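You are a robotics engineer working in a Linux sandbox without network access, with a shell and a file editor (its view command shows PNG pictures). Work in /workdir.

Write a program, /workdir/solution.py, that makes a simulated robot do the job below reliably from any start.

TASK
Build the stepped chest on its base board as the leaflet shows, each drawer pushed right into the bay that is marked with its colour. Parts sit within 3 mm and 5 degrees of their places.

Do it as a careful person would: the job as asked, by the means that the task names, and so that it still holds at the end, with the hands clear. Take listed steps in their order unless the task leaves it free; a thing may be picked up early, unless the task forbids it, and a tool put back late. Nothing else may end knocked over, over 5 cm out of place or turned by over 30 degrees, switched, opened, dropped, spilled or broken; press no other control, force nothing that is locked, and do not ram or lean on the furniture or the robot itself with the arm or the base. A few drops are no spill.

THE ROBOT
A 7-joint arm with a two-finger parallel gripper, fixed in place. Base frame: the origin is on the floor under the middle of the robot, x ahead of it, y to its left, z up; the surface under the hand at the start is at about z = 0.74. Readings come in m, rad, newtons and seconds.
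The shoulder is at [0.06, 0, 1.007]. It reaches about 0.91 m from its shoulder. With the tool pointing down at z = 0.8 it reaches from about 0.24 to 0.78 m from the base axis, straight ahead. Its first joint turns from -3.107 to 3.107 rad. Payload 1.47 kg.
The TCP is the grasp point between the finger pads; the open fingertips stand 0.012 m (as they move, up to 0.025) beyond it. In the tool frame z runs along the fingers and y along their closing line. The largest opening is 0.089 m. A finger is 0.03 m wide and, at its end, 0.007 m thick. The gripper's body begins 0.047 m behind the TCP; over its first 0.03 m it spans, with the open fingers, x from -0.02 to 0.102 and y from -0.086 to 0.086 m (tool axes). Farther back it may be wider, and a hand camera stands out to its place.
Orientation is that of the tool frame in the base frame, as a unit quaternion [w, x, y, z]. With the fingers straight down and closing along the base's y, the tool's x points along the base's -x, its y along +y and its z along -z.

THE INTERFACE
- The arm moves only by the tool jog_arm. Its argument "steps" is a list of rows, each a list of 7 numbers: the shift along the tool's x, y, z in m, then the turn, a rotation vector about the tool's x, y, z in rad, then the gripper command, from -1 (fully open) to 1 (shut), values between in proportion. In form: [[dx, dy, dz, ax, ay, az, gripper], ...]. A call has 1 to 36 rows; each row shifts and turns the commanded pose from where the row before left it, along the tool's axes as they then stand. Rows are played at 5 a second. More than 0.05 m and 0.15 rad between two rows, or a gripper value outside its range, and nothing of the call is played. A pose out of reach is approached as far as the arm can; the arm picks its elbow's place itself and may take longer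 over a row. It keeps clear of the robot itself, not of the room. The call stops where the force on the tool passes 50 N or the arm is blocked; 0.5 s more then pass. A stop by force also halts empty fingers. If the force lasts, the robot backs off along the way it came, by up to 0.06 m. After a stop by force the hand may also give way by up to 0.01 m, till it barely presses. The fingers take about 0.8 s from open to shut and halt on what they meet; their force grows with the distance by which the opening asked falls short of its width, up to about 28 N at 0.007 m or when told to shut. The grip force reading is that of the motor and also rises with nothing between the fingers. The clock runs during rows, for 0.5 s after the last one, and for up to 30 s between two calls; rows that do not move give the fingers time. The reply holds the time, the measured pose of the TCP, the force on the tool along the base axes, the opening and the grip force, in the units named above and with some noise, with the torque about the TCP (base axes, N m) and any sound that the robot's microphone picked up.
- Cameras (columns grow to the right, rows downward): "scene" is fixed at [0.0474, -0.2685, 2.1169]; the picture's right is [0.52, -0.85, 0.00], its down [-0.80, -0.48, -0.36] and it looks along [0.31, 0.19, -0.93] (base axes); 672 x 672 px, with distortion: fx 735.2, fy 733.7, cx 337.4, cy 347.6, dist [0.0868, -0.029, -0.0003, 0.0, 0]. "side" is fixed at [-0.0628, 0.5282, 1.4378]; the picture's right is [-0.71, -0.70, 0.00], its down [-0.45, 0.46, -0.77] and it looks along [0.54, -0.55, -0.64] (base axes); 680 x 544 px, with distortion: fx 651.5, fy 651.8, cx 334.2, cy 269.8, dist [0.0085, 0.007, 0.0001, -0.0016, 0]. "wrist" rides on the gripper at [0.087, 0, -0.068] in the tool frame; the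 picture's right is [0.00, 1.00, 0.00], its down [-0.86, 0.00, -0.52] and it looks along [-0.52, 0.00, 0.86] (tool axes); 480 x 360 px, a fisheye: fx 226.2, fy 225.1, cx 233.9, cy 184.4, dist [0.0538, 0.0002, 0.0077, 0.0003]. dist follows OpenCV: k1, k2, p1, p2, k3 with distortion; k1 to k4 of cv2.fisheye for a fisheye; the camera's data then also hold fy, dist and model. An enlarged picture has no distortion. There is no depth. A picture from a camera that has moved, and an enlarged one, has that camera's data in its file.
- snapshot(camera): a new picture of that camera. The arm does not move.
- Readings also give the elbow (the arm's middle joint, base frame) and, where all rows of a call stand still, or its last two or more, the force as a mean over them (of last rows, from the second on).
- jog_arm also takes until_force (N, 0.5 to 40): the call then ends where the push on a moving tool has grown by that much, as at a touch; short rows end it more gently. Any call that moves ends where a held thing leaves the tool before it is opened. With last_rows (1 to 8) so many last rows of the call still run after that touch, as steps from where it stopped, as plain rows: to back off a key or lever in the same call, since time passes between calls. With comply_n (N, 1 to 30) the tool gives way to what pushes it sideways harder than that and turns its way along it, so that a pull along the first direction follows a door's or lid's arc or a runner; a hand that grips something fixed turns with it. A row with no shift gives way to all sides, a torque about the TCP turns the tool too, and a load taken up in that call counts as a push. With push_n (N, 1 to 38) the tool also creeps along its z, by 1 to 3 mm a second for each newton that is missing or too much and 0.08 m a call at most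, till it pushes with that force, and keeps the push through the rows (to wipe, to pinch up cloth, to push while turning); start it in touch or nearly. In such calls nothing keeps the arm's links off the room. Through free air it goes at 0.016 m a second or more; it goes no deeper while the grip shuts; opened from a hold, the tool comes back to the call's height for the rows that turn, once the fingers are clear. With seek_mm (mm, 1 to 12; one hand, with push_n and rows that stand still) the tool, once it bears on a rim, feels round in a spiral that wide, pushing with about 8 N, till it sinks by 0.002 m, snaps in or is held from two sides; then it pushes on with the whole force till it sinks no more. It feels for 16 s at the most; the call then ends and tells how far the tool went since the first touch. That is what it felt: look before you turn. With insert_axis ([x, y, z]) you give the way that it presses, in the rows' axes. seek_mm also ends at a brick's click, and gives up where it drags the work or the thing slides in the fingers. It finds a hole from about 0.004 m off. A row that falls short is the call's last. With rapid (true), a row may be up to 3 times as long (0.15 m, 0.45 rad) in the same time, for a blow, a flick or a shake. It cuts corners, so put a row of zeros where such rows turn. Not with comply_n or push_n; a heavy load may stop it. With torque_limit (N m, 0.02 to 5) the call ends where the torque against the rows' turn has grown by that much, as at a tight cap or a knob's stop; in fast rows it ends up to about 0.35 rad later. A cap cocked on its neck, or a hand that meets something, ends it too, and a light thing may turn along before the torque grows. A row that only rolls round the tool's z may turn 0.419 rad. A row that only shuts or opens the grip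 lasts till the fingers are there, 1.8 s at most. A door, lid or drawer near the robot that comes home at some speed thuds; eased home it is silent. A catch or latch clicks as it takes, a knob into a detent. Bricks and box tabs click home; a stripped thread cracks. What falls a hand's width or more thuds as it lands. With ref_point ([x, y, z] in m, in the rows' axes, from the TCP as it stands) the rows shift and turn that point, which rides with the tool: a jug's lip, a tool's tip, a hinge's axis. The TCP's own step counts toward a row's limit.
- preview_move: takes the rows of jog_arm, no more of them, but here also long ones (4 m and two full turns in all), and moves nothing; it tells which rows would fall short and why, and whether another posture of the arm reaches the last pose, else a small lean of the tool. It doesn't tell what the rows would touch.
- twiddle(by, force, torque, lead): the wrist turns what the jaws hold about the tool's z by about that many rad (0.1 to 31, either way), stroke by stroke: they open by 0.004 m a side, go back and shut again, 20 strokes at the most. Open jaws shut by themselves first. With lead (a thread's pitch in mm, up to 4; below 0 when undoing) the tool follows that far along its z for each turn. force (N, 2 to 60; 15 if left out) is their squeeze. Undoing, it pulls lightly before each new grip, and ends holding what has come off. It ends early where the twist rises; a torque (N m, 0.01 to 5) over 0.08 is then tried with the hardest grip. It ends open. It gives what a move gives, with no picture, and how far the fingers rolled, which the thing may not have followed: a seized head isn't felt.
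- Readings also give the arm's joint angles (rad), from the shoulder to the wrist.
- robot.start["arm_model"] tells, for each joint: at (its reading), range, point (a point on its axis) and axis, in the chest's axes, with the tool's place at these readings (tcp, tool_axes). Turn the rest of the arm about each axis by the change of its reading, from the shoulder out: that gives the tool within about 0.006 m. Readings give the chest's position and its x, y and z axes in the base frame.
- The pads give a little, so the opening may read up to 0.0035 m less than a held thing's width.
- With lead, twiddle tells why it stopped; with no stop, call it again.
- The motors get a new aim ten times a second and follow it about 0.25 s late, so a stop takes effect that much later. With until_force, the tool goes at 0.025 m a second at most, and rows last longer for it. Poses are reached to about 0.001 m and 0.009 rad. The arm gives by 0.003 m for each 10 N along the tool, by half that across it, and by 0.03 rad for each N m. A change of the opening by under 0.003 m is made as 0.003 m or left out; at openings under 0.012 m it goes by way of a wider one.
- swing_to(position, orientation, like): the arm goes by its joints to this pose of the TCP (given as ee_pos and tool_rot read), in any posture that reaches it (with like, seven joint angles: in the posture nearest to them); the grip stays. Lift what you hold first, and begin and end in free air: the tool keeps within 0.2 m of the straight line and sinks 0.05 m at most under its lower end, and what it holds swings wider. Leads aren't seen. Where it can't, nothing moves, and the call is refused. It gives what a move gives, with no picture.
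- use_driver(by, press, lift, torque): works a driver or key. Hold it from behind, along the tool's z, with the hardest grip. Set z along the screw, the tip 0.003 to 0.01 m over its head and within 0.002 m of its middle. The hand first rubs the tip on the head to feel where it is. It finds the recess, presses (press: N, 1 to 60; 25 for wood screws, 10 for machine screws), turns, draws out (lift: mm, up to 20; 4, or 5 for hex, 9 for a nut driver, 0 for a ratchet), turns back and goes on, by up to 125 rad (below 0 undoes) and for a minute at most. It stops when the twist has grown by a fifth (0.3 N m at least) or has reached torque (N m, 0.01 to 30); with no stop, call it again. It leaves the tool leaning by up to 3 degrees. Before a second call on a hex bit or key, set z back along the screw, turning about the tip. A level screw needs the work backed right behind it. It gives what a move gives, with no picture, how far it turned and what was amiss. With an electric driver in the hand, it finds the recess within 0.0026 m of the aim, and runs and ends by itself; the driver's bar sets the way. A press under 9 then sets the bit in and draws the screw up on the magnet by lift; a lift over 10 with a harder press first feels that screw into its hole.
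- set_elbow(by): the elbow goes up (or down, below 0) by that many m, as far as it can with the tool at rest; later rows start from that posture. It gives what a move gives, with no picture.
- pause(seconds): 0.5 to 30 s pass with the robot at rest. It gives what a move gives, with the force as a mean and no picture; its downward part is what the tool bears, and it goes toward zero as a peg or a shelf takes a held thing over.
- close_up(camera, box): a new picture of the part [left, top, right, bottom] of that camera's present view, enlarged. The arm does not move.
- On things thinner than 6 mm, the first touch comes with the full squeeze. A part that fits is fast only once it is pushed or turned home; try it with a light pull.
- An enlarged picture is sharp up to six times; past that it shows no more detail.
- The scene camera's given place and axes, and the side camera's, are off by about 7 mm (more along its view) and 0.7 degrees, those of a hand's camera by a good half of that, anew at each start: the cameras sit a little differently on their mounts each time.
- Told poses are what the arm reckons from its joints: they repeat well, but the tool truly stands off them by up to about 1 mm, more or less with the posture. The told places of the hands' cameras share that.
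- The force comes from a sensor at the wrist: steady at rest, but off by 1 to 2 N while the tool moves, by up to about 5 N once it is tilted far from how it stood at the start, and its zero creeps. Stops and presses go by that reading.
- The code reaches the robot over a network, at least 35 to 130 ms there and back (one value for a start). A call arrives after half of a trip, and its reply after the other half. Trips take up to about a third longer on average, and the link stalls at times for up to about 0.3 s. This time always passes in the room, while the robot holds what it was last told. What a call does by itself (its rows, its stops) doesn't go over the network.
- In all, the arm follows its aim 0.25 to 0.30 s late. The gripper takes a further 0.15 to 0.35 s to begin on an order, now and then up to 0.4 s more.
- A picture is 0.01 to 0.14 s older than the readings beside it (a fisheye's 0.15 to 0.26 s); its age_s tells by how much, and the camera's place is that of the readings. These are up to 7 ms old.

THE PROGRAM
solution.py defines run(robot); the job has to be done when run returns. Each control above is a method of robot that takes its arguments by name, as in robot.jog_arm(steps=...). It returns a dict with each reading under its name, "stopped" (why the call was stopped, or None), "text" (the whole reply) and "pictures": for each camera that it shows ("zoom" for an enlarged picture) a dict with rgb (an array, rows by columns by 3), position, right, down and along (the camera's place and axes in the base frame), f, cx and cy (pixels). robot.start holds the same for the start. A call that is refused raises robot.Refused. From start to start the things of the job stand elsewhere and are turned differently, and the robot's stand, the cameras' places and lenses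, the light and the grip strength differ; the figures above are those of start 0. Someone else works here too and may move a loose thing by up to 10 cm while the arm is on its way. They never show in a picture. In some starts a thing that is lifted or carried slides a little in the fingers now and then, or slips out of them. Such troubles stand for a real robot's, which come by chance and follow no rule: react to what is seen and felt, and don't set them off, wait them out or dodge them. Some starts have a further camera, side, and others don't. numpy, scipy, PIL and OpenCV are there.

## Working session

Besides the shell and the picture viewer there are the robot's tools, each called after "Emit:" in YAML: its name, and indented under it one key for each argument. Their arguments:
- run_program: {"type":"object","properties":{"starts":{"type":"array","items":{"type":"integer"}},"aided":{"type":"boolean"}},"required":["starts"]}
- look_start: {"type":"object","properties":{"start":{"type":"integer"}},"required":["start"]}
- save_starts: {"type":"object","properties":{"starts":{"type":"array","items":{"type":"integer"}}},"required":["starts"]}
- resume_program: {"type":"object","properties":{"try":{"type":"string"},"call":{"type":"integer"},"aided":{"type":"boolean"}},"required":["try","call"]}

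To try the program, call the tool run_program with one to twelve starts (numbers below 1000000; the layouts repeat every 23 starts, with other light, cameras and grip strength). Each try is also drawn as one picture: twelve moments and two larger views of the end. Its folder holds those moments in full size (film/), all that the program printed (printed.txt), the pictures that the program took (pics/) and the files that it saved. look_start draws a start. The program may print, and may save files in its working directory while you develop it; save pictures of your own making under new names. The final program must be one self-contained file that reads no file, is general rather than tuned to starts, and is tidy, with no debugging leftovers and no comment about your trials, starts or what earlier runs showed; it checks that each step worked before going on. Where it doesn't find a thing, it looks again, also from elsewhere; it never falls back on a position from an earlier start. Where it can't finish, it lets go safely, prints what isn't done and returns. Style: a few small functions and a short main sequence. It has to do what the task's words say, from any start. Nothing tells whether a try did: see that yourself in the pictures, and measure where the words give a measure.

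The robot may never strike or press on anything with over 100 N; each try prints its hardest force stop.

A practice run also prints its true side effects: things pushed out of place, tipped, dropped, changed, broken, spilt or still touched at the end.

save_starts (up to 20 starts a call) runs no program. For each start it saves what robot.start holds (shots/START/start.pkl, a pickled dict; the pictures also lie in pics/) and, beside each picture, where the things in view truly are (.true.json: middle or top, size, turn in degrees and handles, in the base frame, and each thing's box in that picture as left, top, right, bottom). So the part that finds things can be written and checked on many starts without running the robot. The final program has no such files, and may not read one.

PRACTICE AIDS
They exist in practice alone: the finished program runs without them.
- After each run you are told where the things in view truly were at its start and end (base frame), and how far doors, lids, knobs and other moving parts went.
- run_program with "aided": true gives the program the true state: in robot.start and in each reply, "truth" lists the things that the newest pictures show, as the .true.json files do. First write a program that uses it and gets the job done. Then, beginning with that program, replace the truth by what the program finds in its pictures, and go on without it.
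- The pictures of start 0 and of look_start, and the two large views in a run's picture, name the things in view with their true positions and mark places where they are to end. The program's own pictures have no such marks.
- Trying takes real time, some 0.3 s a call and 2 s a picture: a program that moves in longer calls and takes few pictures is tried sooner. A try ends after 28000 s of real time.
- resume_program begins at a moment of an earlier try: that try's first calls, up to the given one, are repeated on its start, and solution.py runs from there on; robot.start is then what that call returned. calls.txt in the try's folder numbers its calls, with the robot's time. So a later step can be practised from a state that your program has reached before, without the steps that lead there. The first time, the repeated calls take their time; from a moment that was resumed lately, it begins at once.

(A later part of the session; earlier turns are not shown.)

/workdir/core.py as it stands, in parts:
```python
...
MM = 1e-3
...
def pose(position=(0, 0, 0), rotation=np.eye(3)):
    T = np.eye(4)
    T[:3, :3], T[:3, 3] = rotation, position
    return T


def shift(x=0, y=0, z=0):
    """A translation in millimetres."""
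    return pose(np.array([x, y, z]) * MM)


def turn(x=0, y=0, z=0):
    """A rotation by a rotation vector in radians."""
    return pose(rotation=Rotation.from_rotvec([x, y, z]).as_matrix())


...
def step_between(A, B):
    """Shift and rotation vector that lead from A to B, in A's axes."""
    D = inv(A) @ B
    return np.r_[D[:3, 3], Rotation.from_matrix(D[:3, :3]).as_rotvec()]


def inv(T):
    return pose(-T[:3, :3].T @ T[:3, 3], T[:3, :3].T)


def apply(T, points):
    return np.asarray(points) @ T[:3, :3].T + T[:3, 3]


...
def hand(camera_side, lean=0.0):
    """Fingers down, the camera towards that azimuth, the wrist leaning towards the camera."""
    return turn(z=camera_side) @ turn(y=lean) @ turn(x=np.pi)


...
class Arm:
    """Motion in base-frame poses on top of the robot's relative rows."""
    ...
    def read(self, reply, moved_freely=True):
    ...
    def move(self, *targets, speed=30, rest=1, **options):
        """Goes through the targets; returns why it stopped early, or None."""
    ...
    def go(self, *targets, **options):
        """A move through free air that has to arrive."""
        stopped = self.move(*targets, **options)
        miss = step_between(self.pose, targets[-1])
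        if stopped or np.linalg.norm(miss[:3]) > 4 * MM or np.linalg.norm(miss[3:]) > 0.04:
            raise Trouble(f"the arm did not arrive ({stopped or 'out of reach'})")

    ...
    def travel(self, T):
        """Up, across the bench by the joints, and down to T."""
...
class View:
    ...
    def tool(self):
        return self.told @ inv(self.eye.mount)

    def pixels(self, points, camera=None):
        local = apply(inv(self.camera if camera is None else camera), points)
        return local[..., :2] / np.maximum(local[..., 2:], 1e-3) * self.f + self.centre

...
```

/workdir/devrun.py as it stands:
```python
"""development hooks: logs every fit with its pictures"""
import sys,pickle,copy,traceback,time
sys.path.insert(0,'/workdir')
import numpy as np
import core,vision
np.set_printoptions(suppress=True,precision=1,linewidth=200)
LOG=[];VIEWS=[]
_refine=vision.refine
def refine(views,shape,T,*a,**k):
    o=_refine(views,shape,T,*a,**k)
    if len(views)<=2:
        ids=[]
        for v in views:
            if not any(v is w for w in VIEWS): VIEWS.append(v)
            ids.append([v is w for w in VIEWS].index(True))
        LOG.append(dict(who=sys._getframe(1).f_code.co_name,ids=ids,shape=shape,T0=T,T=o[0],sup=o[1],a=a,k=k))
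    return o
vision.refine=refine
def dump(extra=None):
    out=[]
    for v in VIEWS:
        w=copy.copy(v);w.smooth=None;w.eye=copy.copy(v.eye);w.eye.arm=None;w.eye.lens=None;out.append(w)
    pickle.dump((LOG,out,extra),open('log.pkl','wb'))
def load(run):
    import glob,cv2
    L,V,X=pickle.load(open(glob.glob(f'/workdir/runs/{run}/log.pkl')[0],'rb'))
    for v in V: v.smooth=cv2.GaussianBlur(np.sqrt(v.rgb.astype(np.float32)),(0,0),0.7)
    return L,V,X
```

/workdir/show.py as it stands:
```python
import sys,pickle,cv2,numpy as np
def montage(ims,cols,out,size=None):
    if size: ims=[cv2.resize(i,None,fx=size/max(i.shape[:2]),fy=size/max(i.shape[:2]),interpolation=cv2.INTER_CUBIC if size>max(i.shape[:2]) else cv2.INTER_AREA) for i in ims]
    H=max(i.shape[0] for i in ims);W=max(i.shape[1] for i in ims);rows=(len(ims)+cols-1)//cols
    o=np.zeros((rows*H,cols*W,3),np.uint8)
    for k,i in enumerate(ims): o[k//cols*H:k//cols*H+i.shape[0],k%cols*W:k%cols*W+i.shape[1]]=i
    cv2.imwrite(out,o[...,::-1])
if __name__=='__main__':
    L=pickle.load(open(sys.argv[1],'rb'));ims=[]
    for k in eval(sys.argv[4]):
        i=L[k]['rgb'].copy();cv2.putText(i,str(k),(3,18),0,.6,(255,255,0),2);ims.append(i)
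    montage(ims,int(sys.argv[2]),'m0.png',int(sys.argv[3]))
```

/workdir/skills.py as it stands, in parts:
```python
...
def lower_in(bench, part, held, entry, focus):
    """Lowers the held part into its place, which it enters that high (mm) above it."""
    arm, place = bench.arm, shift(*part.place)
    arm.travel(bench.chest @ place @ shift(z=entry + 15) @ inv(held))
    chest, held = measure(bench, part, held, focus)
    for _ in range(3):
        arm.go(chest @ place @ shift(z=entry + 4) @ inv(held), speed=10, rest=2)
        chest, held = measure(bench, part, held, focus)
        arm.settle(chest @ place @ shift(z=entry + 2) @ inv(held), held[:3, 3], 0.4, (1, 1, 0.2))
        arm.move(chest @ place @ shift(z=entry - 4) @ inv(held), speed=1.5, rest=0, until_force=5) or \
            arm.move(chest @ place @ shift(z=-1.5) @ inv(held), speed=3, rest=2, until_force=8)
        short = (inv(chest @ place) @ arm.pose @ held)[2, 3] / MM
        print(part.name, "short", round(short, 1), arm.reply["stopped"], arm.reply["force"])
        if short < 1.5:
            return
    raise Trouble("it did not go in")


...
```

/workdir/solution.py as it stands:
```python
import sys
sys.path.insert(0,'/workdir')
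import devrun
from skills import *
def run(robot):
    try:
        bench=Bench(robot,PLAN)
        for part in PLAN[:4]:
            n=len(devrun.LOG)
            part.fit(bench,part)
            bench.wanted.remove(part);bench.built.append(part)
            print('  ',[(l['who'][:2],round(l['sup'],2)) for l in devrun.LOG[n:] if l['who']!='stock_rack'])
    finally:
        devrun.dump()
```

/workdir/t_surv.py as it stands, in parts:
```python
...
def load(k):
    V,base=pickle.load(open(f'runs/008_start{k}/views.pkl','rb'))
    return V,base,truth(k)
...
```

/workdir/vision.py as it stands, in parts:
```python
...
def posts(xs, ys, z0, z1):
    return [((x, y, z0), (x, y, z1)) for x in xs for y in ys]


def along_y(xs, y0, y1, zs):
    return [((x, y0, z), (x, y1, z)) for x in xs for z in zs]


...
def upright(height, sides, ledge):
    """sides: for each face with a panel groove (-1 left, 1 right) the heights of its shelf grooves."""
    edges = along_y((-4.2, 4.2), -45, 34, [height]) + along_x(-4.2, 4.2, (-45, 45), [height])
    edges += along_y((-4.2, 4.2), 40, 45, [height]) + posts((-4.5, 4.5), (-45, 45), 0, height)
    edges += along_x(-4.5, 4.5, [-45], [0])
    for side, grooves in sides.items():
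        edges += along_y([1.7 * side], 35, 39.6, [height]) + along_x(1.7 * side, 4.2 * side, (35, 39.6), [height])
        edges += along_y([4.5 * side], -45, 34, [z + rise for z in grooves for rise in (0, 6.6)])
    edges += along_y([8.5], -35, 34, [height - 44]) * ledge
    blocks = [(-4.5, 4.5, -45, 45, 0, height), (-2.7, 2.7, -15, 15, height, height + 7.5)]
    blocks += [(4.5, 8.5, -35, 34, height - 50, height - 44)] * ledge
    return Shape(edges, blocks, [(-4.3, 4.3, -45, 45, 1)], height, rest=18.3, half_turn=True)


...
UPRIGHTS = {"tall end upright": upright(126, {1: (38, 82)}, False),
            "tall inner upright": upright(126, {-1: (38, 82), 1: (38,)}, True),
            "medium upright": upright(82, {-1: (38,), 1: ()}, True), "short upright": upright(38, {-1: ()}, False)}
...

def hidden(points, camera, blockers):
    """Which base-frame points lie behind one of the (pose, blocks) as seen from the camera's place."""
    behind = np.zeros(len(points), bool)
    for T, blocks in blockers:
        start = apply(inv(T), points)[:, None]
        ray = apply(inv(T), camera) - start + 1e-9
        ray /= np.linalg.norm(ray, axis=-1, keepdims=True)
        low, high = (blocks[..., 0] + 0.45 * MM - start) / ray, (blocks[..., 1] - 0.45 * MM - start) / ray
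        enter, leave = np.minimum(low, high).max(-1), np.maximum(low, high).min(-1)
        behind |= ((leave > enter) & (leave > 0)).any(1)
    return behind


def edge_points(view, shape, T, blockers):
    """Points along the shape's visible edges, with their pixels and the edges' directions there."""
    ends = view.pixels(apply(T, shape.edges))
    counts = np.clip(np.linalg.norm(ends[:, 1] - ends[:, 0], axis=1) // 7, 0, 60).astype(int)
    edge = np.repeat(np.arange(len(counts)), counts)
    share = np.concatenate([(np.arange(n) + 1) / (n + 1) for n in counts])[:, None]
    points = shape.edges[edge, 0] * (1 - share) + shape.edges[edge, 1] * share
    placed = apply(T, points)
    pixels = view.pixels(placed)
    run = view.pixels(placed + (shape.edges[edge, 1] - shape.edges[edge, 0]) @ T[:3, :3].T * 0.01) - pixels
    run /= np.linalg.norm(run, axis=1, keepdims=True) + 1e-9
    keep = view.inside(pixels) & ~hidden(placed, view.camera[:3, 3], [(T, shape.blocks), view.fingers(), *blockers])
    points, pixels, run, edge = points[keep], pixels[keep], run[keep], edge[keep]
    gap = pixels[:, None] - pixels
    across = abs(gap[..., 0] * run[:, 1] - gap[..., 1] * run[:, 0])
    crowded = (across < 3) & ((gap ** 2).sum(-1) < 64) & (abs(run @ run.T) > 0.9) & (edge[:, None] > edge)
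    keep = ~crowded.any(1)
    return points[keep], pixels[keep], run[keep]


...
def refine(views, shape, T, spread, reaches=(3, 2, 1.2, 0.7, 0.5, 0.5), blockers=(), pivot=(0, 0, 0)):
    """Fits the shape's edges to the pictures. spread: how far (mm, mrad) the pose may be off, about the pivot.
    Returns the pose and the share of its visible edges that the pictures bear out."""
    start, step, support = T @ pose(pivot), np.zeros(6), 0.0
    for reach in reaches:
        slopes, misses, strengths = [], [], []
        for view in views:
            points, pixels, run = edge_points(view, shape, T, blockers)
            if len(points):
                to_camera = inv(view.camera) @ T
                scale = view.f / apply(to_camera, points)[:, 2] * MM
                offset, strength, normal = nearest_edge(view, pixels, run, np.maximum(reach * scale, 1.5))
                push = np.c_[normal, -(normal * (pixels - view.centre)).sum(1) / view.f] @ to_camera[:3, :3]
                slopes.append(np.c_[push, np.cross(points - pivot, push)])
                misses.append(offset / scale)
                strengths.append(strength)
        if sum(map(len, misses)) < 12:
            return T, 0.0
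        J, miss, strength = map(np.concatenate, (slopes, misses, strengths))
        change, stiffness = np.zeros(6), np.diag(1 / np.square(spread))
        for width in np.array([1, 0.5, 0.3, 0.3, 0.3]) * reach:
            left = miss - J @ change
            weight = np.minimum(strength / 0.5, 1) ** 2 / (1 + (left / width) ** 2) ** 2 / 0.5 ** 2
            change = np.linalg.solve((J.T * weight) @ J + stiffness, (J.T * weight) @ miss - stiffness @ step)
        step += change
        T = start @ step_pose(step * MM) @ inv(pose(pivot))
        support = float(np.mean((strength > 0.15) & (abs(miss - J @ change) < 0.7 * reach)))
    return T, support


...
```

```bash
cd /workdir && cat > lg.py <<'E'
# python3 lg.py run cols size sel  : overlays of logged fits
import sys,devrun
from t_surv import *
L,V,X=devrun.load(sys.argv[1])
ids=sorted({i for l in L for i in l['ids']})
sel=eval('ids'+sys.argv[4]) if sys.argv[4][0]=='[' and ':' in sys.argv[4] else eval(sys.argv[4])
ims=[];size=int(sys.argv[3])
for i in sel:
    ls=[l for l in L if i in l['ids']];v=V[i];z=size/480
    im=cv2.resize(v.rgb,None,fx=z,fy=z,interpolation=cv2.INTER_CUBIC)
    if len(sys.argv)<6:
      for l in ls[-3:]:
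        bl=l['k'].get('blockers',l['a'][2] if len(l['a'])>2 else ())
        pts,px,run=edge_points(v,l['shape'],l['T'],bl)
        for p in (px+.5)*z-.5: cv2.circle(im,tuple((p*16).astype(int)),12,(0,255,255),-1,cv2.LINE_AA,4)
    for l in ls[-3:]: print(i,l['who'],round(l['sup'],2),step_between(l['T0'],l['T'])*1e3,'at',l['T'][:3,3]*1e3)
    cv2.putText(im,str(i),(3,18),0,.6,(255,255,0),2);ims.append(im)
montage(ims,int(sys.argv[2]),'m0.png')
E
python3 lg.py 010_start0 3 600 '[-5:]'; tail -22 runs/010_start0/calls.txt | cut -c1-200
```

```text
12 take 0.86 [ 0.4 -0.1  0.1 -3.8 -3.1 -0.6] at [686.3 180.9 759.8]
13 measure 0.74 [-0.3  4.  -2.  20.3  5.8 -4.7] at [519.1  54.9 784.3]
13 measure 0.99 [-0.1 -0.  -0.1 -0.   0.   0.9] at [515.5 -30.2 758.5]
14 measure 0.79 [-0.6  4.9 -2.2 27.   3.8 -7.6] at [519.6  55.7 773.3]
14 measure 0.96 [ 0.2 -0.2  0.1  0.   0.   0.9] at [515.3 -30.6 758.7]
15 measure 0.85 [  1.3  -4.    1.7 -21.7  -6.8   2.4] at [510.8  53.7 776.3]
15 measure 1.0 [0.2 0.  0.1 0.  0.  1. ] at [515.5 -30.5 758.7]
16 measure 0.81 [ 0.3 -0.3 -0.  -2.1 -1.6 -0.1] at [515.   54.5 774.9]
16 measure 1.0 [-0.2  0.1  0.1  0.   0.   0.5] at [515.6 -30.2 758.7]
57 107.0 s swing_to
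58 109.2 s jog_arm
59 109.2 s close_up
60 110.5 s jog_arm
61 110.5 s close_up
62 112.0 s jog_arm
63 113.4 s jog_arm
64 114.8 s jog_arm
65 116.7 s jog_arm
66 117.9 s jog_arm
67 118.0 s close_up
68 119.5 s jog_arm
69 120.9 s jog_arm
70 122.3 s jog_arm
71 123.9 s jog_arm
72 125.1 s jog_arm
73 125.2 s close_up
74 126.6 s jog_arm
75 128.1 s jog_arm
76 129.5 s jog_arm
77 130.9 s jog_arm
78 132.8 s jog_arm
```

View /workdir/m0.png

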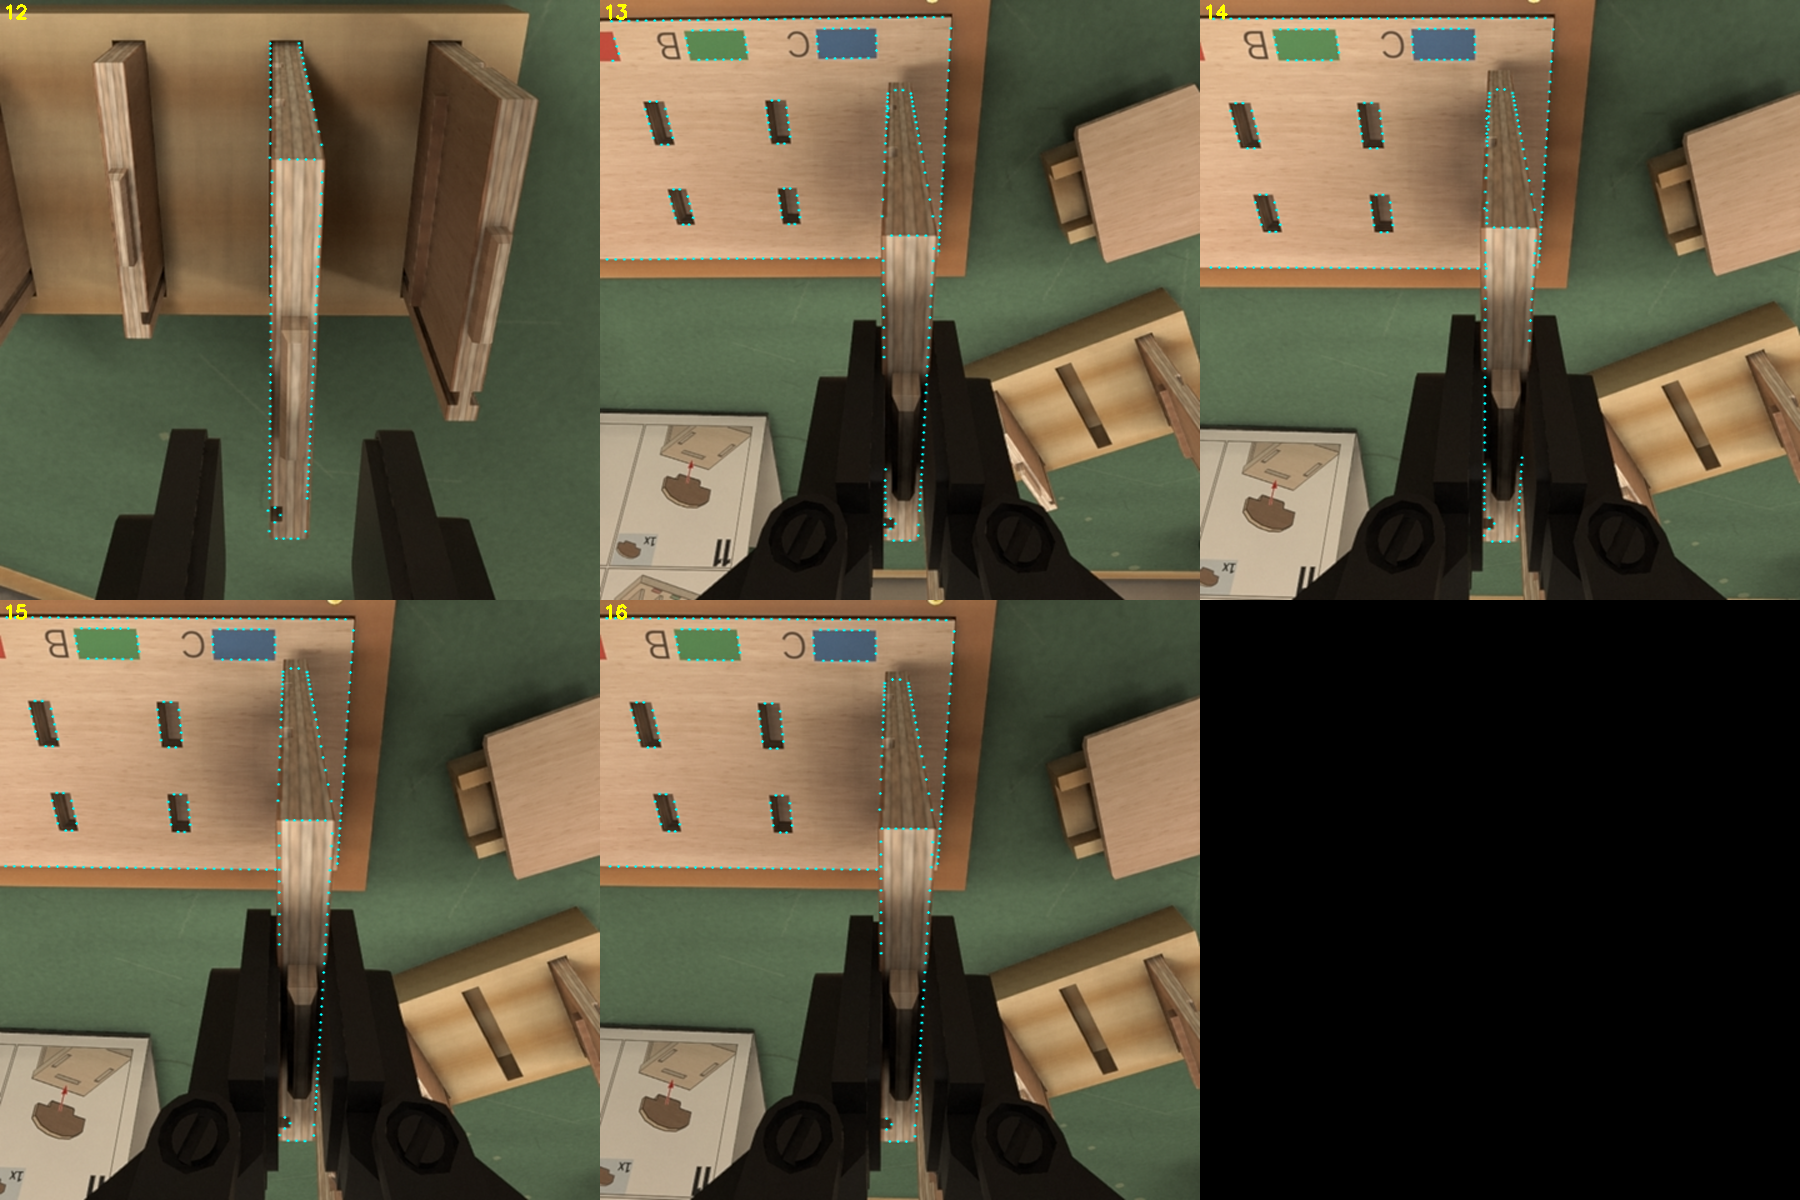

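```bash
cd /workdir && cat > t7.py <<'E'
import devrun
from t_surv import *
L,V,X=devrun.load('010_start0')
l=[l for l in L if l['ids']==[13]][0];v=V[13];T=l['T0'];print(v.f,v.opening)
def strip(v,T,a,b,across,half=8,g=.05,n=300):
    s=np.linspace(0,1,n)[:,None,None];c=np.arange(-half,half,g)[None,:,None]
    P=(np.array(a)*(1-s)+np.array(b)*s+c*np.array(across))*MM
    im=cv2.remap(v.rgb,v.pixels(apply(T,P)).astype(np.float32),None,cv2.INTER_CUBIC)
    for x in np.arange(-half,half): cv2.line(im,(int((x+half)/g),0),(int((x+half)/g),12 if x%5==0 else 5),(255,255,0))
    return im
if __name__=='__main__':
  l2=[l for l in L if l['ids']==[12]][0]
  ims=[strip(v,T,(0,-45,-20),(0,-45,130),(1,0,0),n=600),strip(v,T,(0,-50,126),(0,50,126),(1,0,0),n=600),strip(V[12],l2['T'],(0,-45,-20),(0,-45,130),(1,0,0),n=600),strip(V[12],l2['T'],(0,-50,126),(0,50,126),(1,0,0),n=600)]
  montage(ims,4,'m0.png')
E
python3 t7.py
```

```text
363.3 8.9
```

View /workdir/m0.png

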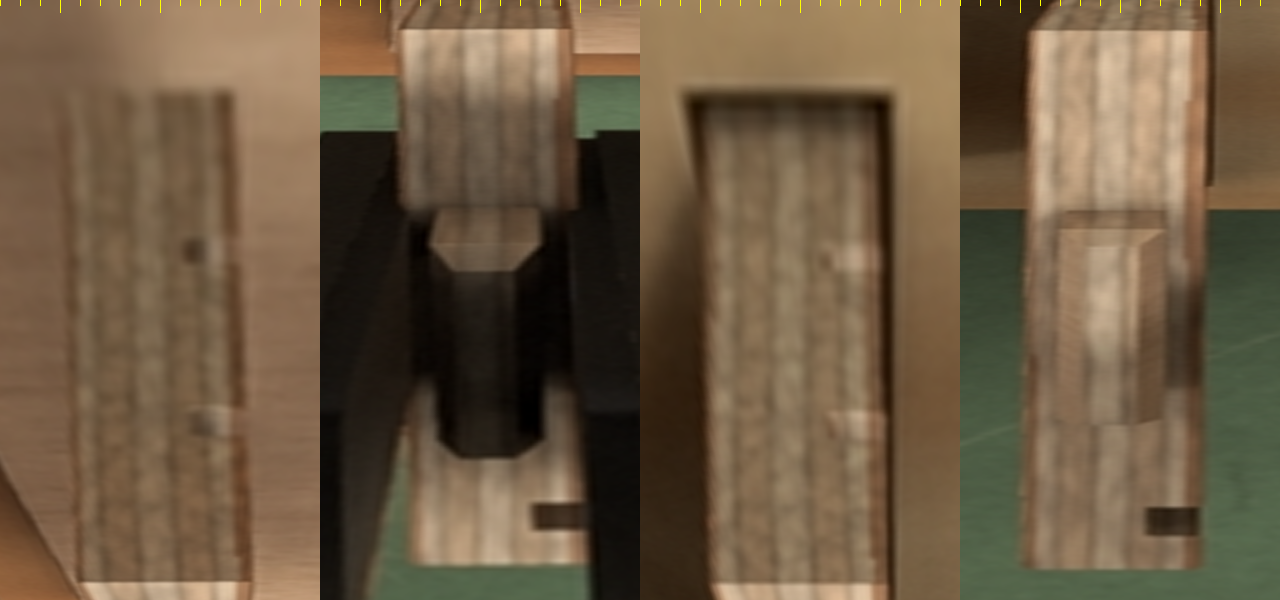

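```bash
cd /workdir && python3 - <<'E'
s=open('vision.py').read()
s=s.replace('''    """Points along the shape's visible edges, with their pixels and the edges' directions there."""''','''    """Points along the shape's visible edges, with their pixels, the edges' directions and their edges' point counts."""''')
s=s.replace("    return points[keep], pixels[keep], run[keep]\n","    return points[keep], pixels[keep], run[keep], np.bincount(edge[keep], minlength=1)[edge[keep]]\n")
s=s.replace("slopes, misses, strengths = [], [], []","slopes, misses, strengths, counts = [], [], [], []")
s=s.replace("points, pixels, run = edge_points(view, shape, T, blockers)","points, pixels, run, count = edge_points(view, shape, T, blockers)")
s=s.replace("                strengths.append(strength)\n","                strengths.append(strength)\n                counts.append(count)\n")
s=s.replace("J, miss, strength = map(np.concatenate, (slopes, misses, strengths))","J, miss, strength, count = map(np.concatenate, (slopes, misses, strengths, counts))")
s=s.replace("(1 + (left / width) ** 2) ** 2 / 0.5 ** 2","(1 + (left / width) ** 2) ** 2 / (0.25 ** 2 + count * 0.15 ** 2)")
s=s.replace("posts((-4.5, 4.5), (-45, 45), 0, height)","posts((-4.3, 4.3), (-45, 45), 0, height)")
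s=s.replace("along_y((-4.2, 4.2), -45, 34, [height])","along_y((-4.3, 4.3), -45, 34, [height])").replace("along_y((-4.2, 4.2), 40, 45, [height])","along_y((-4.3, 4.3), 40, 45, [height])")
s=s.replace("blocks = [(-4.5, 4.5, -45, 45, 0, height),","blocks = [(-4.4, 4.4, -45, 45, 0, height),")
open('vision.py','w').write(s)
E
sed -i 's/pts,px,run=edge_points/pts,px,run,_=edge_points/' lg.py
cat > t8.py <<'E'
import devrun,skills
from t_surv import *
L,V,X=devrun.load('010_start0')
ms=[l for l in L if l['who']=='measure'][::2]
held=inv(V[13].tool)@ms[0]['T0'];sh=UPRIGHTS['tall end upright']
for l in ms:
    v=V[l['ids'][0]]
    for d in (np.eye(4),shift(0,2,0),shift(0,-2,1),shift(0,0,126)@turn(x=.03)@shift(0,0,-126)):
        T,s=refine([v],sh,v.tool@held@d,*l['a'])
        print(round(s,2),step_between(held,inv(v.tool)@T)*1e3,end=' | ')
    print()
E
python3 t8.py
```

```text
0.88 [ 0.   0.7 -0.6  3.5  4.6 -5.2] | 0.87 [ 0.   0.7 -0.7  3.5  4.8 -5.8] | 0.88 [-0.   0.7 -0.7  3.2  4.7 -4.9] | 0.88 [-0.   0.7 -0.6  3.4  4.7 -5. ] | 
0.87 [ 0.1  0.6 -0.7  3.1  4.2 -5.6] | 0.86 [ 0.1  0.6 -0.7  2.9  4.2 -5.5] | 0.85 [ 0.1  0.6 -0.7  3.2  4.4 -5.2] | 0.85 [ 0.1  0.6 -0.7  3.1  4.4 -5.2] | 
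0.83 [-0.   0.7 -0.6  3.6  2.8 -1.8] | 0.79 [-0.1  0.7 -0.7  3.2  2.8 -0.8] | 0.81 [-0.   0.7 -0.6  3.6  2.3 -0.8] | 0.82 [-0.   0.6 -0.6  3.4  2.4 -0.8] | 
0.88 [ 0.   0.6 -0.7  2.4  3.4 -1.2] | 0.88 [ 0.   0.6 -0.7  2.4  3.5 -1.2] | 0.87 [ 0.   0.5 -0.7  2.4  3.4 -1.2] | 0.87 [ 0.   0.6 -0.7  2.5  3.4 -1.2] | 
```

```bash
cd /workdir && sed -i 's/PLAN\[:4\]/PLAN/' solution.py && sed -i 's/round(short, 1), arm.reply\["stopped"\], /round(short, 1), bool(arm.reply["stopped"]), /' skills.py
```

```text
(no output)
```

Emit:
run_program:
  starts: [0]

```text
start 0: the program crashed; ended at 320 s after 202 calls; force stops 0; side effects: chest back is still touched; picture: runs/011_start0/film.png
truly, at the start (base frame, m): tall end upright middle [0.686, 0.182, 0.819], turned -61.0 degrees; tall inner upright middle [0.736, 0.093, 0.819], turned -61.0 degrees; medium upright middle [0.662, 0.224, 0.797], turned -61.0 degrees; short upright middle [0.711, 0.138, 0.775], turned -61.0 degrees; tall back panel middle [0.648, -0.281, 0.807], turned -90.0 degrees; medium back panel middle [0.648, -0.212, 0.787], turned -90.0 degrees; short back panel middle [0.647, -0.351, 0.775], turned -90.0 degrees; wide top board middle [0.335, 0.253, 0.764], turned -88.0 degrees; narrow top board middle [0.338, 0.15, 0.764], turned -88.0 degrees; narrow top board middle [0.341, 0.057, 0.764], turned -88.0 degrees; crest strip middle [0.647, -0.421, 0.77], turned -90.0 degrees; blue chest drawer middle [0.496, -0.339, 0.758], turned 99.0 degrees; shelf board middle [0.458, 0.334, 0.763], turned -68.0 degrees; blue chest drawer middle [0.347, -0.231, 0.758], turned -82.0 degrees; shelf board middle [0.49, 0.255, 0.763], turned -68.0 degrees; blue chest drawer middle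 [0.348, -0.447, 0.758], turned -79.0 degrees
truly, at the end (base frame, m): tall end upright middle [0.516, 0.055, 0.819], turned -90.0 degrees; tall inner upright middle [0.517, -0.004, 0.82], turned -90.0 degrees; medium upright middle [0.516, -0.06, 0.797], turned -90.0 degrees; short upright middle [0.516, -0.116, 0.775], turned -90.0 degrees; tall back panel middle [0.556, 0.022, 0.946], turned 90.0 degrees; medium back panel middle [0.648, -0.211, 0.787], turned -90.0 degrees; short back panel middle [0.647, -0.351, 0.775], turned -90.0 degrees; wide top board middle [0.335, 0.253, 0.764], turned -88.0 degrees; narrow top board middle [0.338, 0.15, 0.764], turned -88.0 degrees; narrow top board middle [0.341, 0.057, 0.764], turned -88.0 degrees; crest strip middle [0.647, -0.421, 0.77], turned -90.0 degrees; blue chest drawer middle [0.496, -0.339, 0.758], turned 99.0 degrees; shelf board middle [0.458, 0.334, 0.763], turned -68.0 degrees; blue chest drawer middle [0.347, -0.231, 0.758], turned -82.0 degrees; shelf board middle [0.49, 0.255, 0.763], turned -68.0 degrees; blue chest drawer middle [0.348, -0.447, 0.758], turned -79.0 degrees
tall end upright short -0.0 False [-1.0, 0.2, 4.4]
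  placed 0.92 [ 0.1  0.5 -0.3  2.1 -2.1  4.4]
   [('ta', 0.95), ('me', 0.94), ('me', 0.98), ('me', 0.92), ('me', 0.97), ('le', 0.92)]
tall inner upright short 0.1 False [-0.4, 0.2, 3.1]
  placed 0.94 [ 0.1  0.1 -0.  -4.9  1.2  1.8]
   [('ta', 0.82), ('me', 0.85), ('me', 0.95), ('me', 0.85), ('me', 0.97), ('le', 0.94)]
medium upright short 0.2 False [-2.5, 0.5, 5.4]
  placed 0.9 [-0.  -0.1  0.4 -7.   3.3  6. ]
   [('ta', 0.86), ('me', 0.8), ('me', 0.94), ('me', 0.83), ('me', 0.93), ('le', 0.9)]
short upright short 3.1 True [-0.1, -0.1, 0.6]
short upright short 0.3 False [-2.1, 0.8, 4.8]
  placed 0.9 [-0.2  0.9 -0.  -0.7  1.7 12. ]
   [('ta', 0.92), ('me', 0.88), ('me', 0.57), ('me', 0.85), ('me', 0.89), ('me', 0.9), ('me', 0.93), ('le', 0.9)]
tall back panel short 124.3 True [0.0, -0.1, 0.9]
tall back panel short 124.4 True [-0.2, -0.1, 1.2]
tall back panel short 123.4 True [0.1, -0.1, 1.3]
Traceback (most recent call last):
  File "solution.py", line 10, in run
    part.fit(bench,part)
    ~~~~~~~~^^^^^^^^^^^^
  File "/workdir/skills.py", line 173, in fit_panel
    lower_in(bench, part, held, left, [(x, y, z) for x in (-35, 35) for y in (-40, 10) for z in (height, left)])
    ~~~~~~~~^^^^^^^^^^^^^^^^^^^^^^^^^^^^^^^^^^^^^^^^^^^^^^^^^^^^^^^^^^^^^^^^^^^^^^^^^^^^^^^^^^^^^^^^^^^^^^^^^^^^
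  File "/workdir/skills.py", line 143, in lower_in
    raise Trouble("it did not go in")
core.Trouble: it did not go in
```

```bash
cd /workdir && python3 lg.py 011_start0 3 600 '[-6:]'
```

```text
28 let_go 0.9 [-0.2  0.9 -0.  -0.7  1.7 12. ] at [ 516.3 -115.8  758.4]
29 take 0.75 [ 0.5 -0.6 -0.3  5.   3.6 -3.2] at [ 647.3 -282.4  744.1]
30 measure 0.8 [-1.1  0.2 -0.4 -0.7  5.6  1.6] at [551.8  27.1 899.2]
30 measure 0.75 [-0.2  0.6  0.  -0.1  0.  -0.1] at [516.1 -30.2 758.4]
31 measure 0.84 [-0.5  0.6 -0.5  0.7  2.2  0.4] at [554.1  26.9 887.4]
31 measure 0.82 [-0.4  1.1  0.  -0.1  0.1 -0. ] at [516.6 -30.1 758.4]
32 measure 0.69 [ 0.2 -0.1 -0.5 -1.4 -5.4 -0.7] at [550.9  27.1 887.9]
32 measure 0.81 [-0.4  0.9  0.  -0.1  0.   0.1] at [516.3 -30.  758.4]
33 measure 0.7 [-1.1  0.8 -0.7  4.5  7.  -1.1] at [552.5  28.2 887.3]
33 measure 0.79 [-0.4  1.   0.  -0.   0.1 -0.3] at [516.5 -30.1 758.4]
```

View /workdir/m0.png

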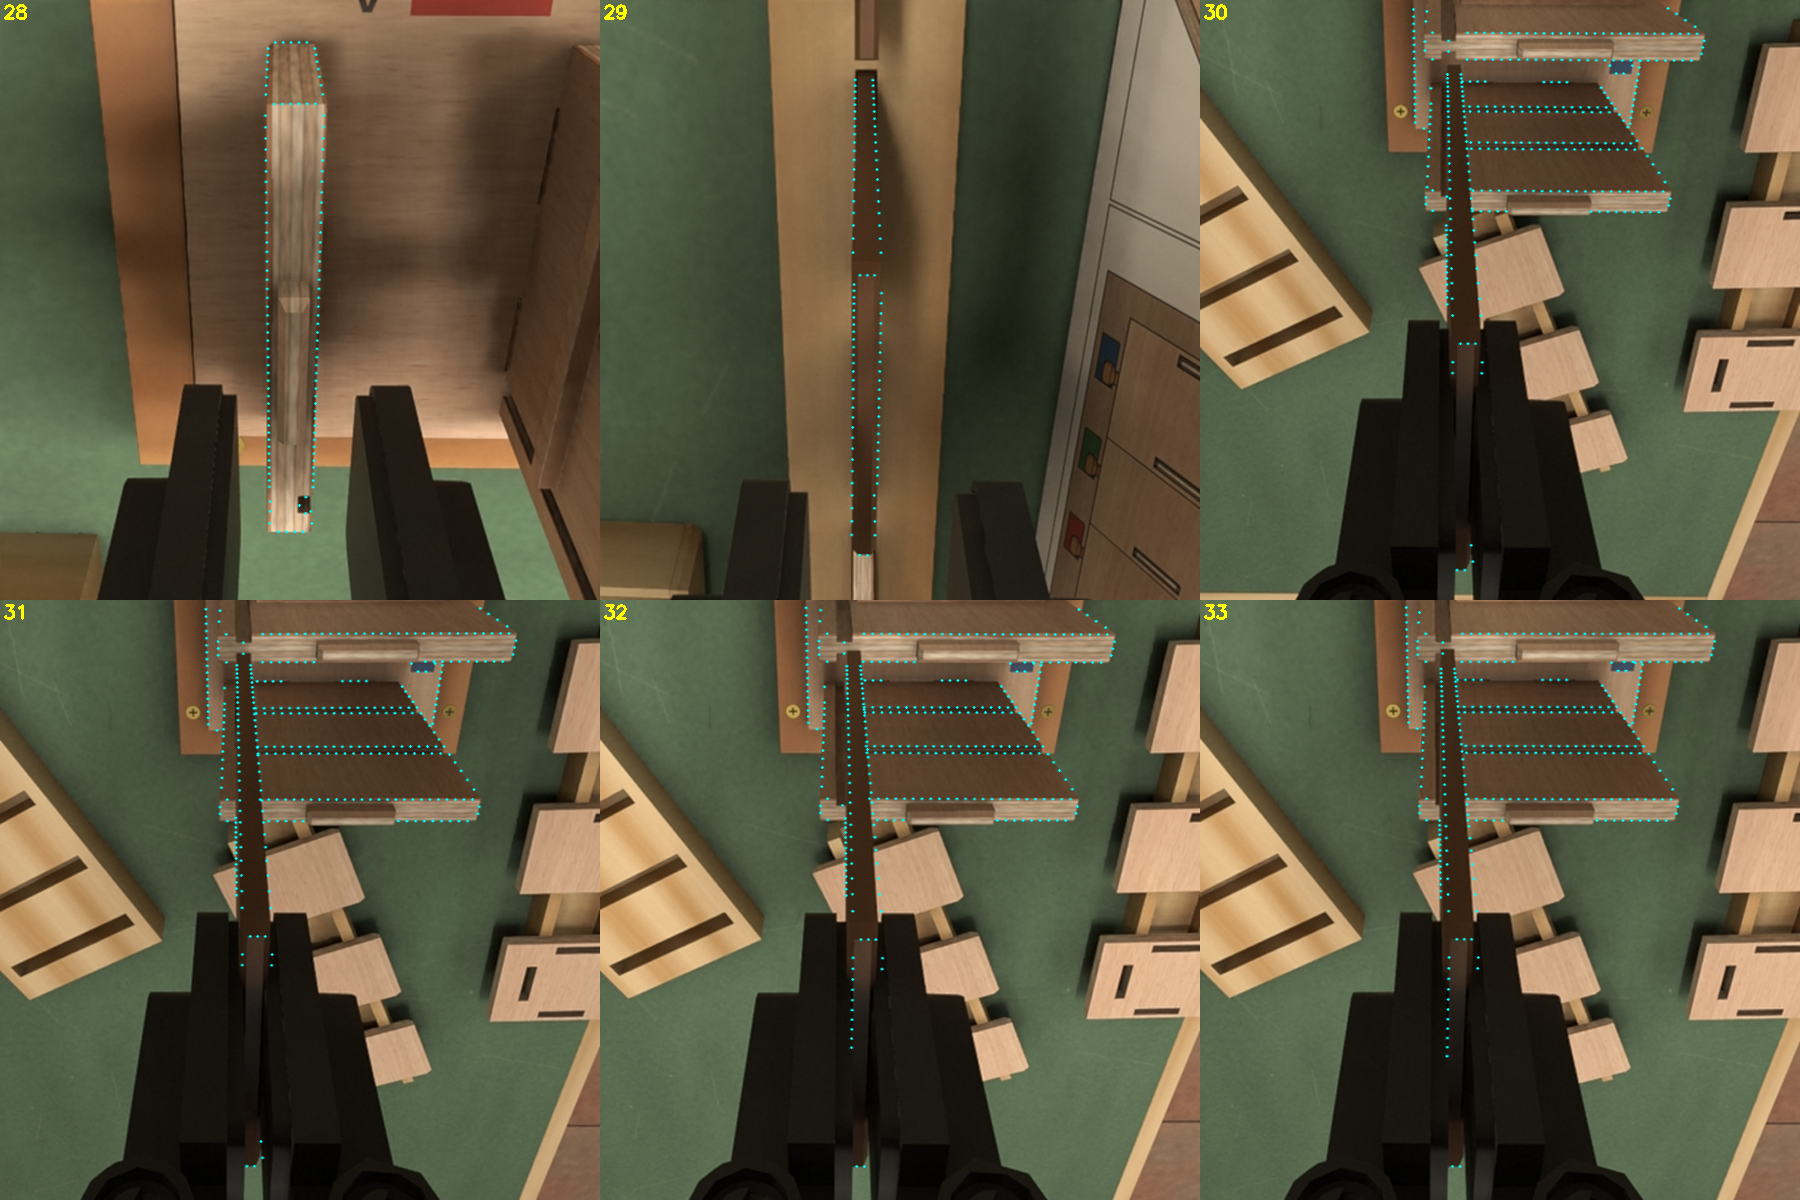

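```bash
cd /workdir && cp solution.py dev_main.py && cat > solution.py <<'E'
import sys
sys.path.insert(0,'/workdir')
from core import *
np.set_printoptions(suppress=True,precision=1,linewidth=200)
def run(robot):
    arm=Arm(robot)
    T=pose([.5,0,1.0])@hand(2.6,.4)
    arm.travel(T)
    def show(tag):
        d=step_between(T,arm.pose)*1e3;R=T[:3,:3]
        e=step_between(arm.aim,arm.pose)*1e3
        print(tag,'tool',d,'base',R@d[:3],R@d[3:],'res',R@e[:3],R@e[3:])
    show('0')
    for k in range(1,7):
        arm.move(pose([0,0,-.0004*k])@T,rest=2);show('z')
    for k in range(1,4):
        arm.move(pose([0,0,-.0024-.0053*k])@T,speed=1.5,rest=2);show('Z')
    P=arm.aim
    for k in range(1,6):
        arm.move(P@turn(x=.003*k),rest=2);show('rx')
    P=arm.aim
    for k in range(1,4):
        arm.move(pose([0,0,-.0053*k])@P,speed=1.5,rest=2,until_force=5);show('F')
    P=arm.aim
    for k in range(1,4):
        arm.move(P@shift(y=.4*k),rest=2,comply_n=10);show('C')
    print(arm.reply['text'])
E
```

```text
(no output)
```

Emit:
run_program:
  starts: [0]

```text
start 0: the program ran to its end; ended at 33 s after 23 calls; force stops 0; side effects: none; picture: runs/012_start0/film.png
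truly, at the start (base frame, m): tall end upright middle [0.686, 0.182, 0.819], turned -61.0 degrees; tall inner upright middle [0.736, 0.093, 0.819], turned -61.0 degrees; medium upright middle [0.662, 0.224, 0.797], turned -61.0 degrees; short upright middle [0.711, 0.138, 0.775], turned -61.0 degrees; tall back panel middle [0.648, -0.281, 0.807], turned -90.0 degrees; medium back panel middle [0.648, -0.212, 0.787], turned -90.0 degrees; short back panel middle [0.647, -0.351, 0.775], turned -90.0 degrees; wide top board middle [0.335, 0.253, 0.764], turned -88.0 degrees; narrow top board middle [0.338, 0.15, 0.764], turned -88.0 degrees; narrow top board middle [0.341, 0.057, 0.764], turned -88.0 degrees; crest strip middle [0.647, -0.421, 0.77], turned -90.0 degrees; blue chest drawer middle [0.496, -0.339, 0.758], turned 99.0 degrees; shelf board middle [0.458, 0.334, 0.763], turned -68.0 degrees; blue chest drawer middle [0.347, -0.231, 0.758], turned -82.0 degrees; shelf board middle [0.49, 0.255, 0.763], turned -68.0 degrees; blue chest drawer middle [0.348, -0.447, 0.758], turned -79.0 degrees
truly, at the end (base frame, m): tall end upright middle [0.686, 0.182, 0.819], turned -61.0 degrees; tall inner upright middle [0.736, 0.093, 0.819], turned -61.0 degrees; medium upright middle [0.662, 0.224, 0.797], turned -61.0 degrees; short upright middle [0.711, 0.138, 0.775], turned -61.0 degrees; tall back panel middle [0.648, -0.281, 0.807], turned -90.0 degrees; medium back panel middle [0.648, -0.212, 0.787], turned -90.0 degrees; short back panel middle [0.647, -0.351, 0.775], turned -90.0 degrees; wide top board middle [0.335, 0.253, 0.764], turned -88.0 degrees; narrow top board middle [0.338, 0.15, 0.764], turned -88.0 degrees; narrow top board middle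 [0.341, 0.057, 0.764], turned -88.0 degrees; crest strip middle [0.647, -0.421, 0.77], turned -90.0 degrees; blue chest drawer middle [0.496, -0.339, 0.758], turned 99.0 degrees; shelf board middle [0.458, 0.334, 0.763], turned -68.0 degrees; blue chest drawer middle [0.347, -0.231, 0.758], turned -82.0 degrees; shelf board middle [0.49, 0.255, 0.763], turned -68.0 degrees; blue chest drawer middle [0.348, -0.447, 0.758], turned -79.0 degrees
2  0.4] [-0.1 -1.3  0.2]
z tool [ 1.1 -0.7  1.8 -0.6 -1.2 -0. ] base [-0.6 -0.4 -2.1] [-0.1 -1.3  0.2] res [-0.6 -0.4 -0.5] [-0.1 -1.3  0.2]
z tool [ 1.1 -0.7  1.7 -0.6 -1.2 -0. ] base [-0.6 -0.4 -2. ] [-0.1 -1.3  0.2] res [-0.6 -0.4 -0. ] [-0.1 -1.3  0.2]
z tool [ 1.6 -0.5  2.5 -0.6 -1.2 -0. ] base [-0.7 -0.2 -2.9] [-0.1 -1.3  0.2] res [-0.7 -0.2 -0.5] [-0.1 -1.3  0.2]
Z tool [ 3.5 -0.4  6.9 -0.6 -1.2 -0. ] base [-0.7 -0.1 -7.7] [-0.1 -1.3  0.2] res [-0.7 -0.1  0. ] [-0.1 -1.3  0.2]
Z tool [ 5.4 -0.4 11.7 -0.2  1.1 -0.6] base [ -0.6  -0.1 -12.9] [0.5 1.  0.7] res [-0.6 -0.1  0.1] [0.5 1.  0.7]
Z tool [ 7.5  0.1 16.4 -0.6 -1.2 -0. ] base [ -0.4   0.4 -18. ] [-0.1 -1.3  0.2] res [-0.4  0.4  0.3] [-0.1 -1.3  0.2]
rx tool [ 7.4  0.2 16.3 -0.6 -1.2 -0. ] base [ -0.3   0.4 -17.9] [-0.1 -1.3  0.2] res [-0.3  0.4  0.4] [ 2.2 -2.7  1.4]
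rx tool [ 7.4  0.2 16.3 -0.6 -1.2 -0. ] base [ -0.3   0.4 -17.9] [-0.1 -1.3  0.2] res [-0.3  0.4  0.4] [ 4.6 -4.1  2.6]
rx tool [ 7.4 -0.2 16.3  8.4  2.8 -2.4] base [ -0.5   0.1 -17.9] [-6.   6.9 -1.1] res [-0.5  0.1  0.4] [1.1 2.6 2.4]
rx tool [ 7.4 -0.2 16.3  8.4  2.8 -2.4] base [ -0.5   0.1 -17.9] [-6.   6.9 -1.1] res [-0.5  0.1  0.4] [3.5 1.2 3.6]
rx tool [ 7.5 -0.1 16.2 10.4 -4.4 -4.2] base [ -0.6   0.2 -17.9] [-11.8   2.   -0.2] res [-0.6  0.2  0.4] [-0.  -5.2  5.6]
F tool [ 9.5 -0.6 20.8 10.4 -4.4 -4.2] base [ -0.9  -0.2 -22.9] [-11.8   2.   -0.2] res [-0.9 -0.2  0.7] [-0.  -5.2  5.6]
F tool [11.3 -1.1 26.3 12.6 -4.8 -2.7] base [ -0.7  -0.9 -28.6] [-13.3   2.4  -2.4] res [-0.7 -0.9  0.3] [-1.5 -4.7  3.4]
F tool [13.  -0.8 31.1 12.6 -4.8 -2.7] base [ -0.3  -0.8 -33.7] [-13.3   2.4  -2.4] res [-0.3 -0.8  0.5] [-1.5 -4.7  3.4]
C tool [12.9 -0.8 31.  12.6 -4.8 -2.7] base [ -0.3  -0.8 -33.6] [-13.3   2.4  -2.4] res [-0.5 -1.2  0.6] [-1.5 -4.7  3.4]
C tool [12.9 -0.8 31.  12.6 -4.8 -2.7] base [ -0.3  -0.8 -33.6] [-13.3   2.4  -2.4] res [0. 0. 0.] [0. 0. 0.]
C tool [13.   1.8 31.9 18.8  6.3  2. ] base [  1.3   1.3 -34.5] [-10.9  13.9  -9.1] res [ 0.7  0.3 -0.3] [ 0.9  6.8 -3.2]
time_s: 33.1
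ee_pos: [0.5013, 0.0013, 0.9655]
tool_rot: [0.186, 0.265, 0.944, -0.061]
force: [0.1, -0.3, 0.3]
mean force: [0.19, -0.24, 0.12]
torque: [0.05, 0.02, 0.0]
grip_width: 0.0888
grasp_force: 0.1
joint angles: [0.288, -0.29, -0.188, 2.443, -0.461, 0.726, -2.189]
elbow: [0.0299, -0.019, 1.3019]
joints allow a turn about the tool's z of: [6.283, -0.873]
chest position: [0.0, -0.0, 1.0071]
chest axes: [[1.0, 0.0, 0.0], [0.0, 1.0, 0.0], [0.0, 0.0, 1.0]]
```

```bash
cd /workdir
cat > fixedcam.py <<'E'
import cv2,numpy as np
def zoom(robot,pics,cam,p,half):
    c=pics[cam];R=np.array([c['right'],c['down'],c['along']]);l=R@(np.array(p)-c['position'])
    r2=(l[0]**2+l[1]**2)/l[2]**2;k=1+c['dist'][0]*r2+c['dist'][1]*r2*r2
    u,v=c['f']*k*l[:2]/l[2]+[c['cx'],c['cy']];h=half*c['f']/l[2]
    return robot.close_up(camera=cam,box=[float(u-h),float(v-h),float(u+h),float(v+h)])['pictures']['zoom']
E
cat > solution.py <<'E'
import sys,pickle
sys.path.insert(0,'/workdir')
from core import *
from fixedcam import zoom
from show import montage
def run(robot):
    st=pickle.load(open('/workdir/shots/0/start.pkl','rb'));robot.start['arm_model']=st['arm_model']
    arm=Arm(robot);arm.grip=1.;ims=[]
    ims.append(zoom(robot,st['pictures'],'side',[.553,.027,.885],.05)['rgb'])
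    arm.go(pose([0,0,.03])@arm.pose)
    for h in (-.75,-.75+1.57,):
        T=pose([.45,.2,1.2])@hand(h-1.57+.75 if 0 else h);arm.travel(T)
        ims.append(zoom(robot,st['pictures'],'side',T[:3,3]-[0,0,.13],.036)['rgb'])
    montage(ims,3,'/workdir/m0.png',600)
E
```

```text
(no output)
```

Emit:
resume_program:
  try: "011_start0"
  call: 202

```text
start 0: the program ran to its end; ended at 328 s after 9 calls; force stops 0; side effects: chest back is still touched; picture: runs/013_start0/film.png
truly, at the start (base frame, m): tall end upright middle [0.686, 0.182, 0.819], turned -61.0 degrees; tall inner upright middle [0.736, 0.093, 0.819], turned -61.0 degrees; medium upright middle [0.662, 0.224, 0.797], turned -61.0 degrees; short upright middle [0.711, 0.138, 0.775], turned -61.0 degrees; tall back panel middle [0.648, -0.281, 0.807], turned -90.0 degrees; medium back panel middle [0.648, -0.212, 0.787], turned -90.0 degrees; short back panel middle [0.647, -0.351, 0.775], turned -90.0 degrees; wide top board middle [0.335, 0.253, 0.764], turned -88.0 degrees; narrow top board middle [0.338, 0.15, 0.764], turned -88.0 degrees; narrow top board middle [0.341, 0.057, 0.764], turned -88.0 degrees; crest strip middle [0.647, -0.421, 0.77], turned -90.0 degrees; blue chest drawer middle [0.496, -0.339, 0.758], turned 99.0 degrees; shelf board middle [0.458, 0.334, 0.763], turned -68.0 degrees; blue chest drawer middle [0.347, -0.231, 0.758], turned -82.0 degrees; shelf board middle [0.49, 0.255, 0.763], turned -68.0 degrees; blue chest drawer middle [0.348, -0.447, 0.758], turned -79.0 degrees
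truly, at the end (base frame, m): tall end upright middle [0.516, 0.055, 0.819], turned -90.0 degrees; tall inner upright middle [0.516, -0.003, 0.819], turned -90.0 degrees; medium upright middle [0.516, -0.06, 0.797], turned -90.0 degrees; short upright middle [0.516, -0.116, 0.775], turned -90.0 degrees; tall back panel middle [0.449, 0.199, 1.129], turned -133.0 degrees; medium back panel middle [0.648, -0.211, 0.787], turned -90.0 degrees; short back panel middle [0.647, -0.351, 0.775], turned -90.0 degrees; wide top board middle [0.335, 0.253, 0.764], turned -88.0 degrees; narrow top board middle [0.338, 0.15, 0.764], turned -88.0 degrees; narrow top board middle [0.341, 0.057, 0.764], turned -88.0 degrees; crest strip middle [0.647, -0.421, 0.77], turned -90.0 degrees; blue chest drawer middle [0.496, -0.339, 0.758], turned 99.0 degrees; shelf board middle [0.458, 0.334, 0.763], turned -68.0 degrees; blue chest drawer middle [0.347, -0.231, 0.758], turned -82.0 degrees; shelf board middle [0.49, 0.255, 0.763], turned -68.0 degrees; blue chest drawer middle [0.348, -0.447, 0.758], turned -79.0 degrees
```

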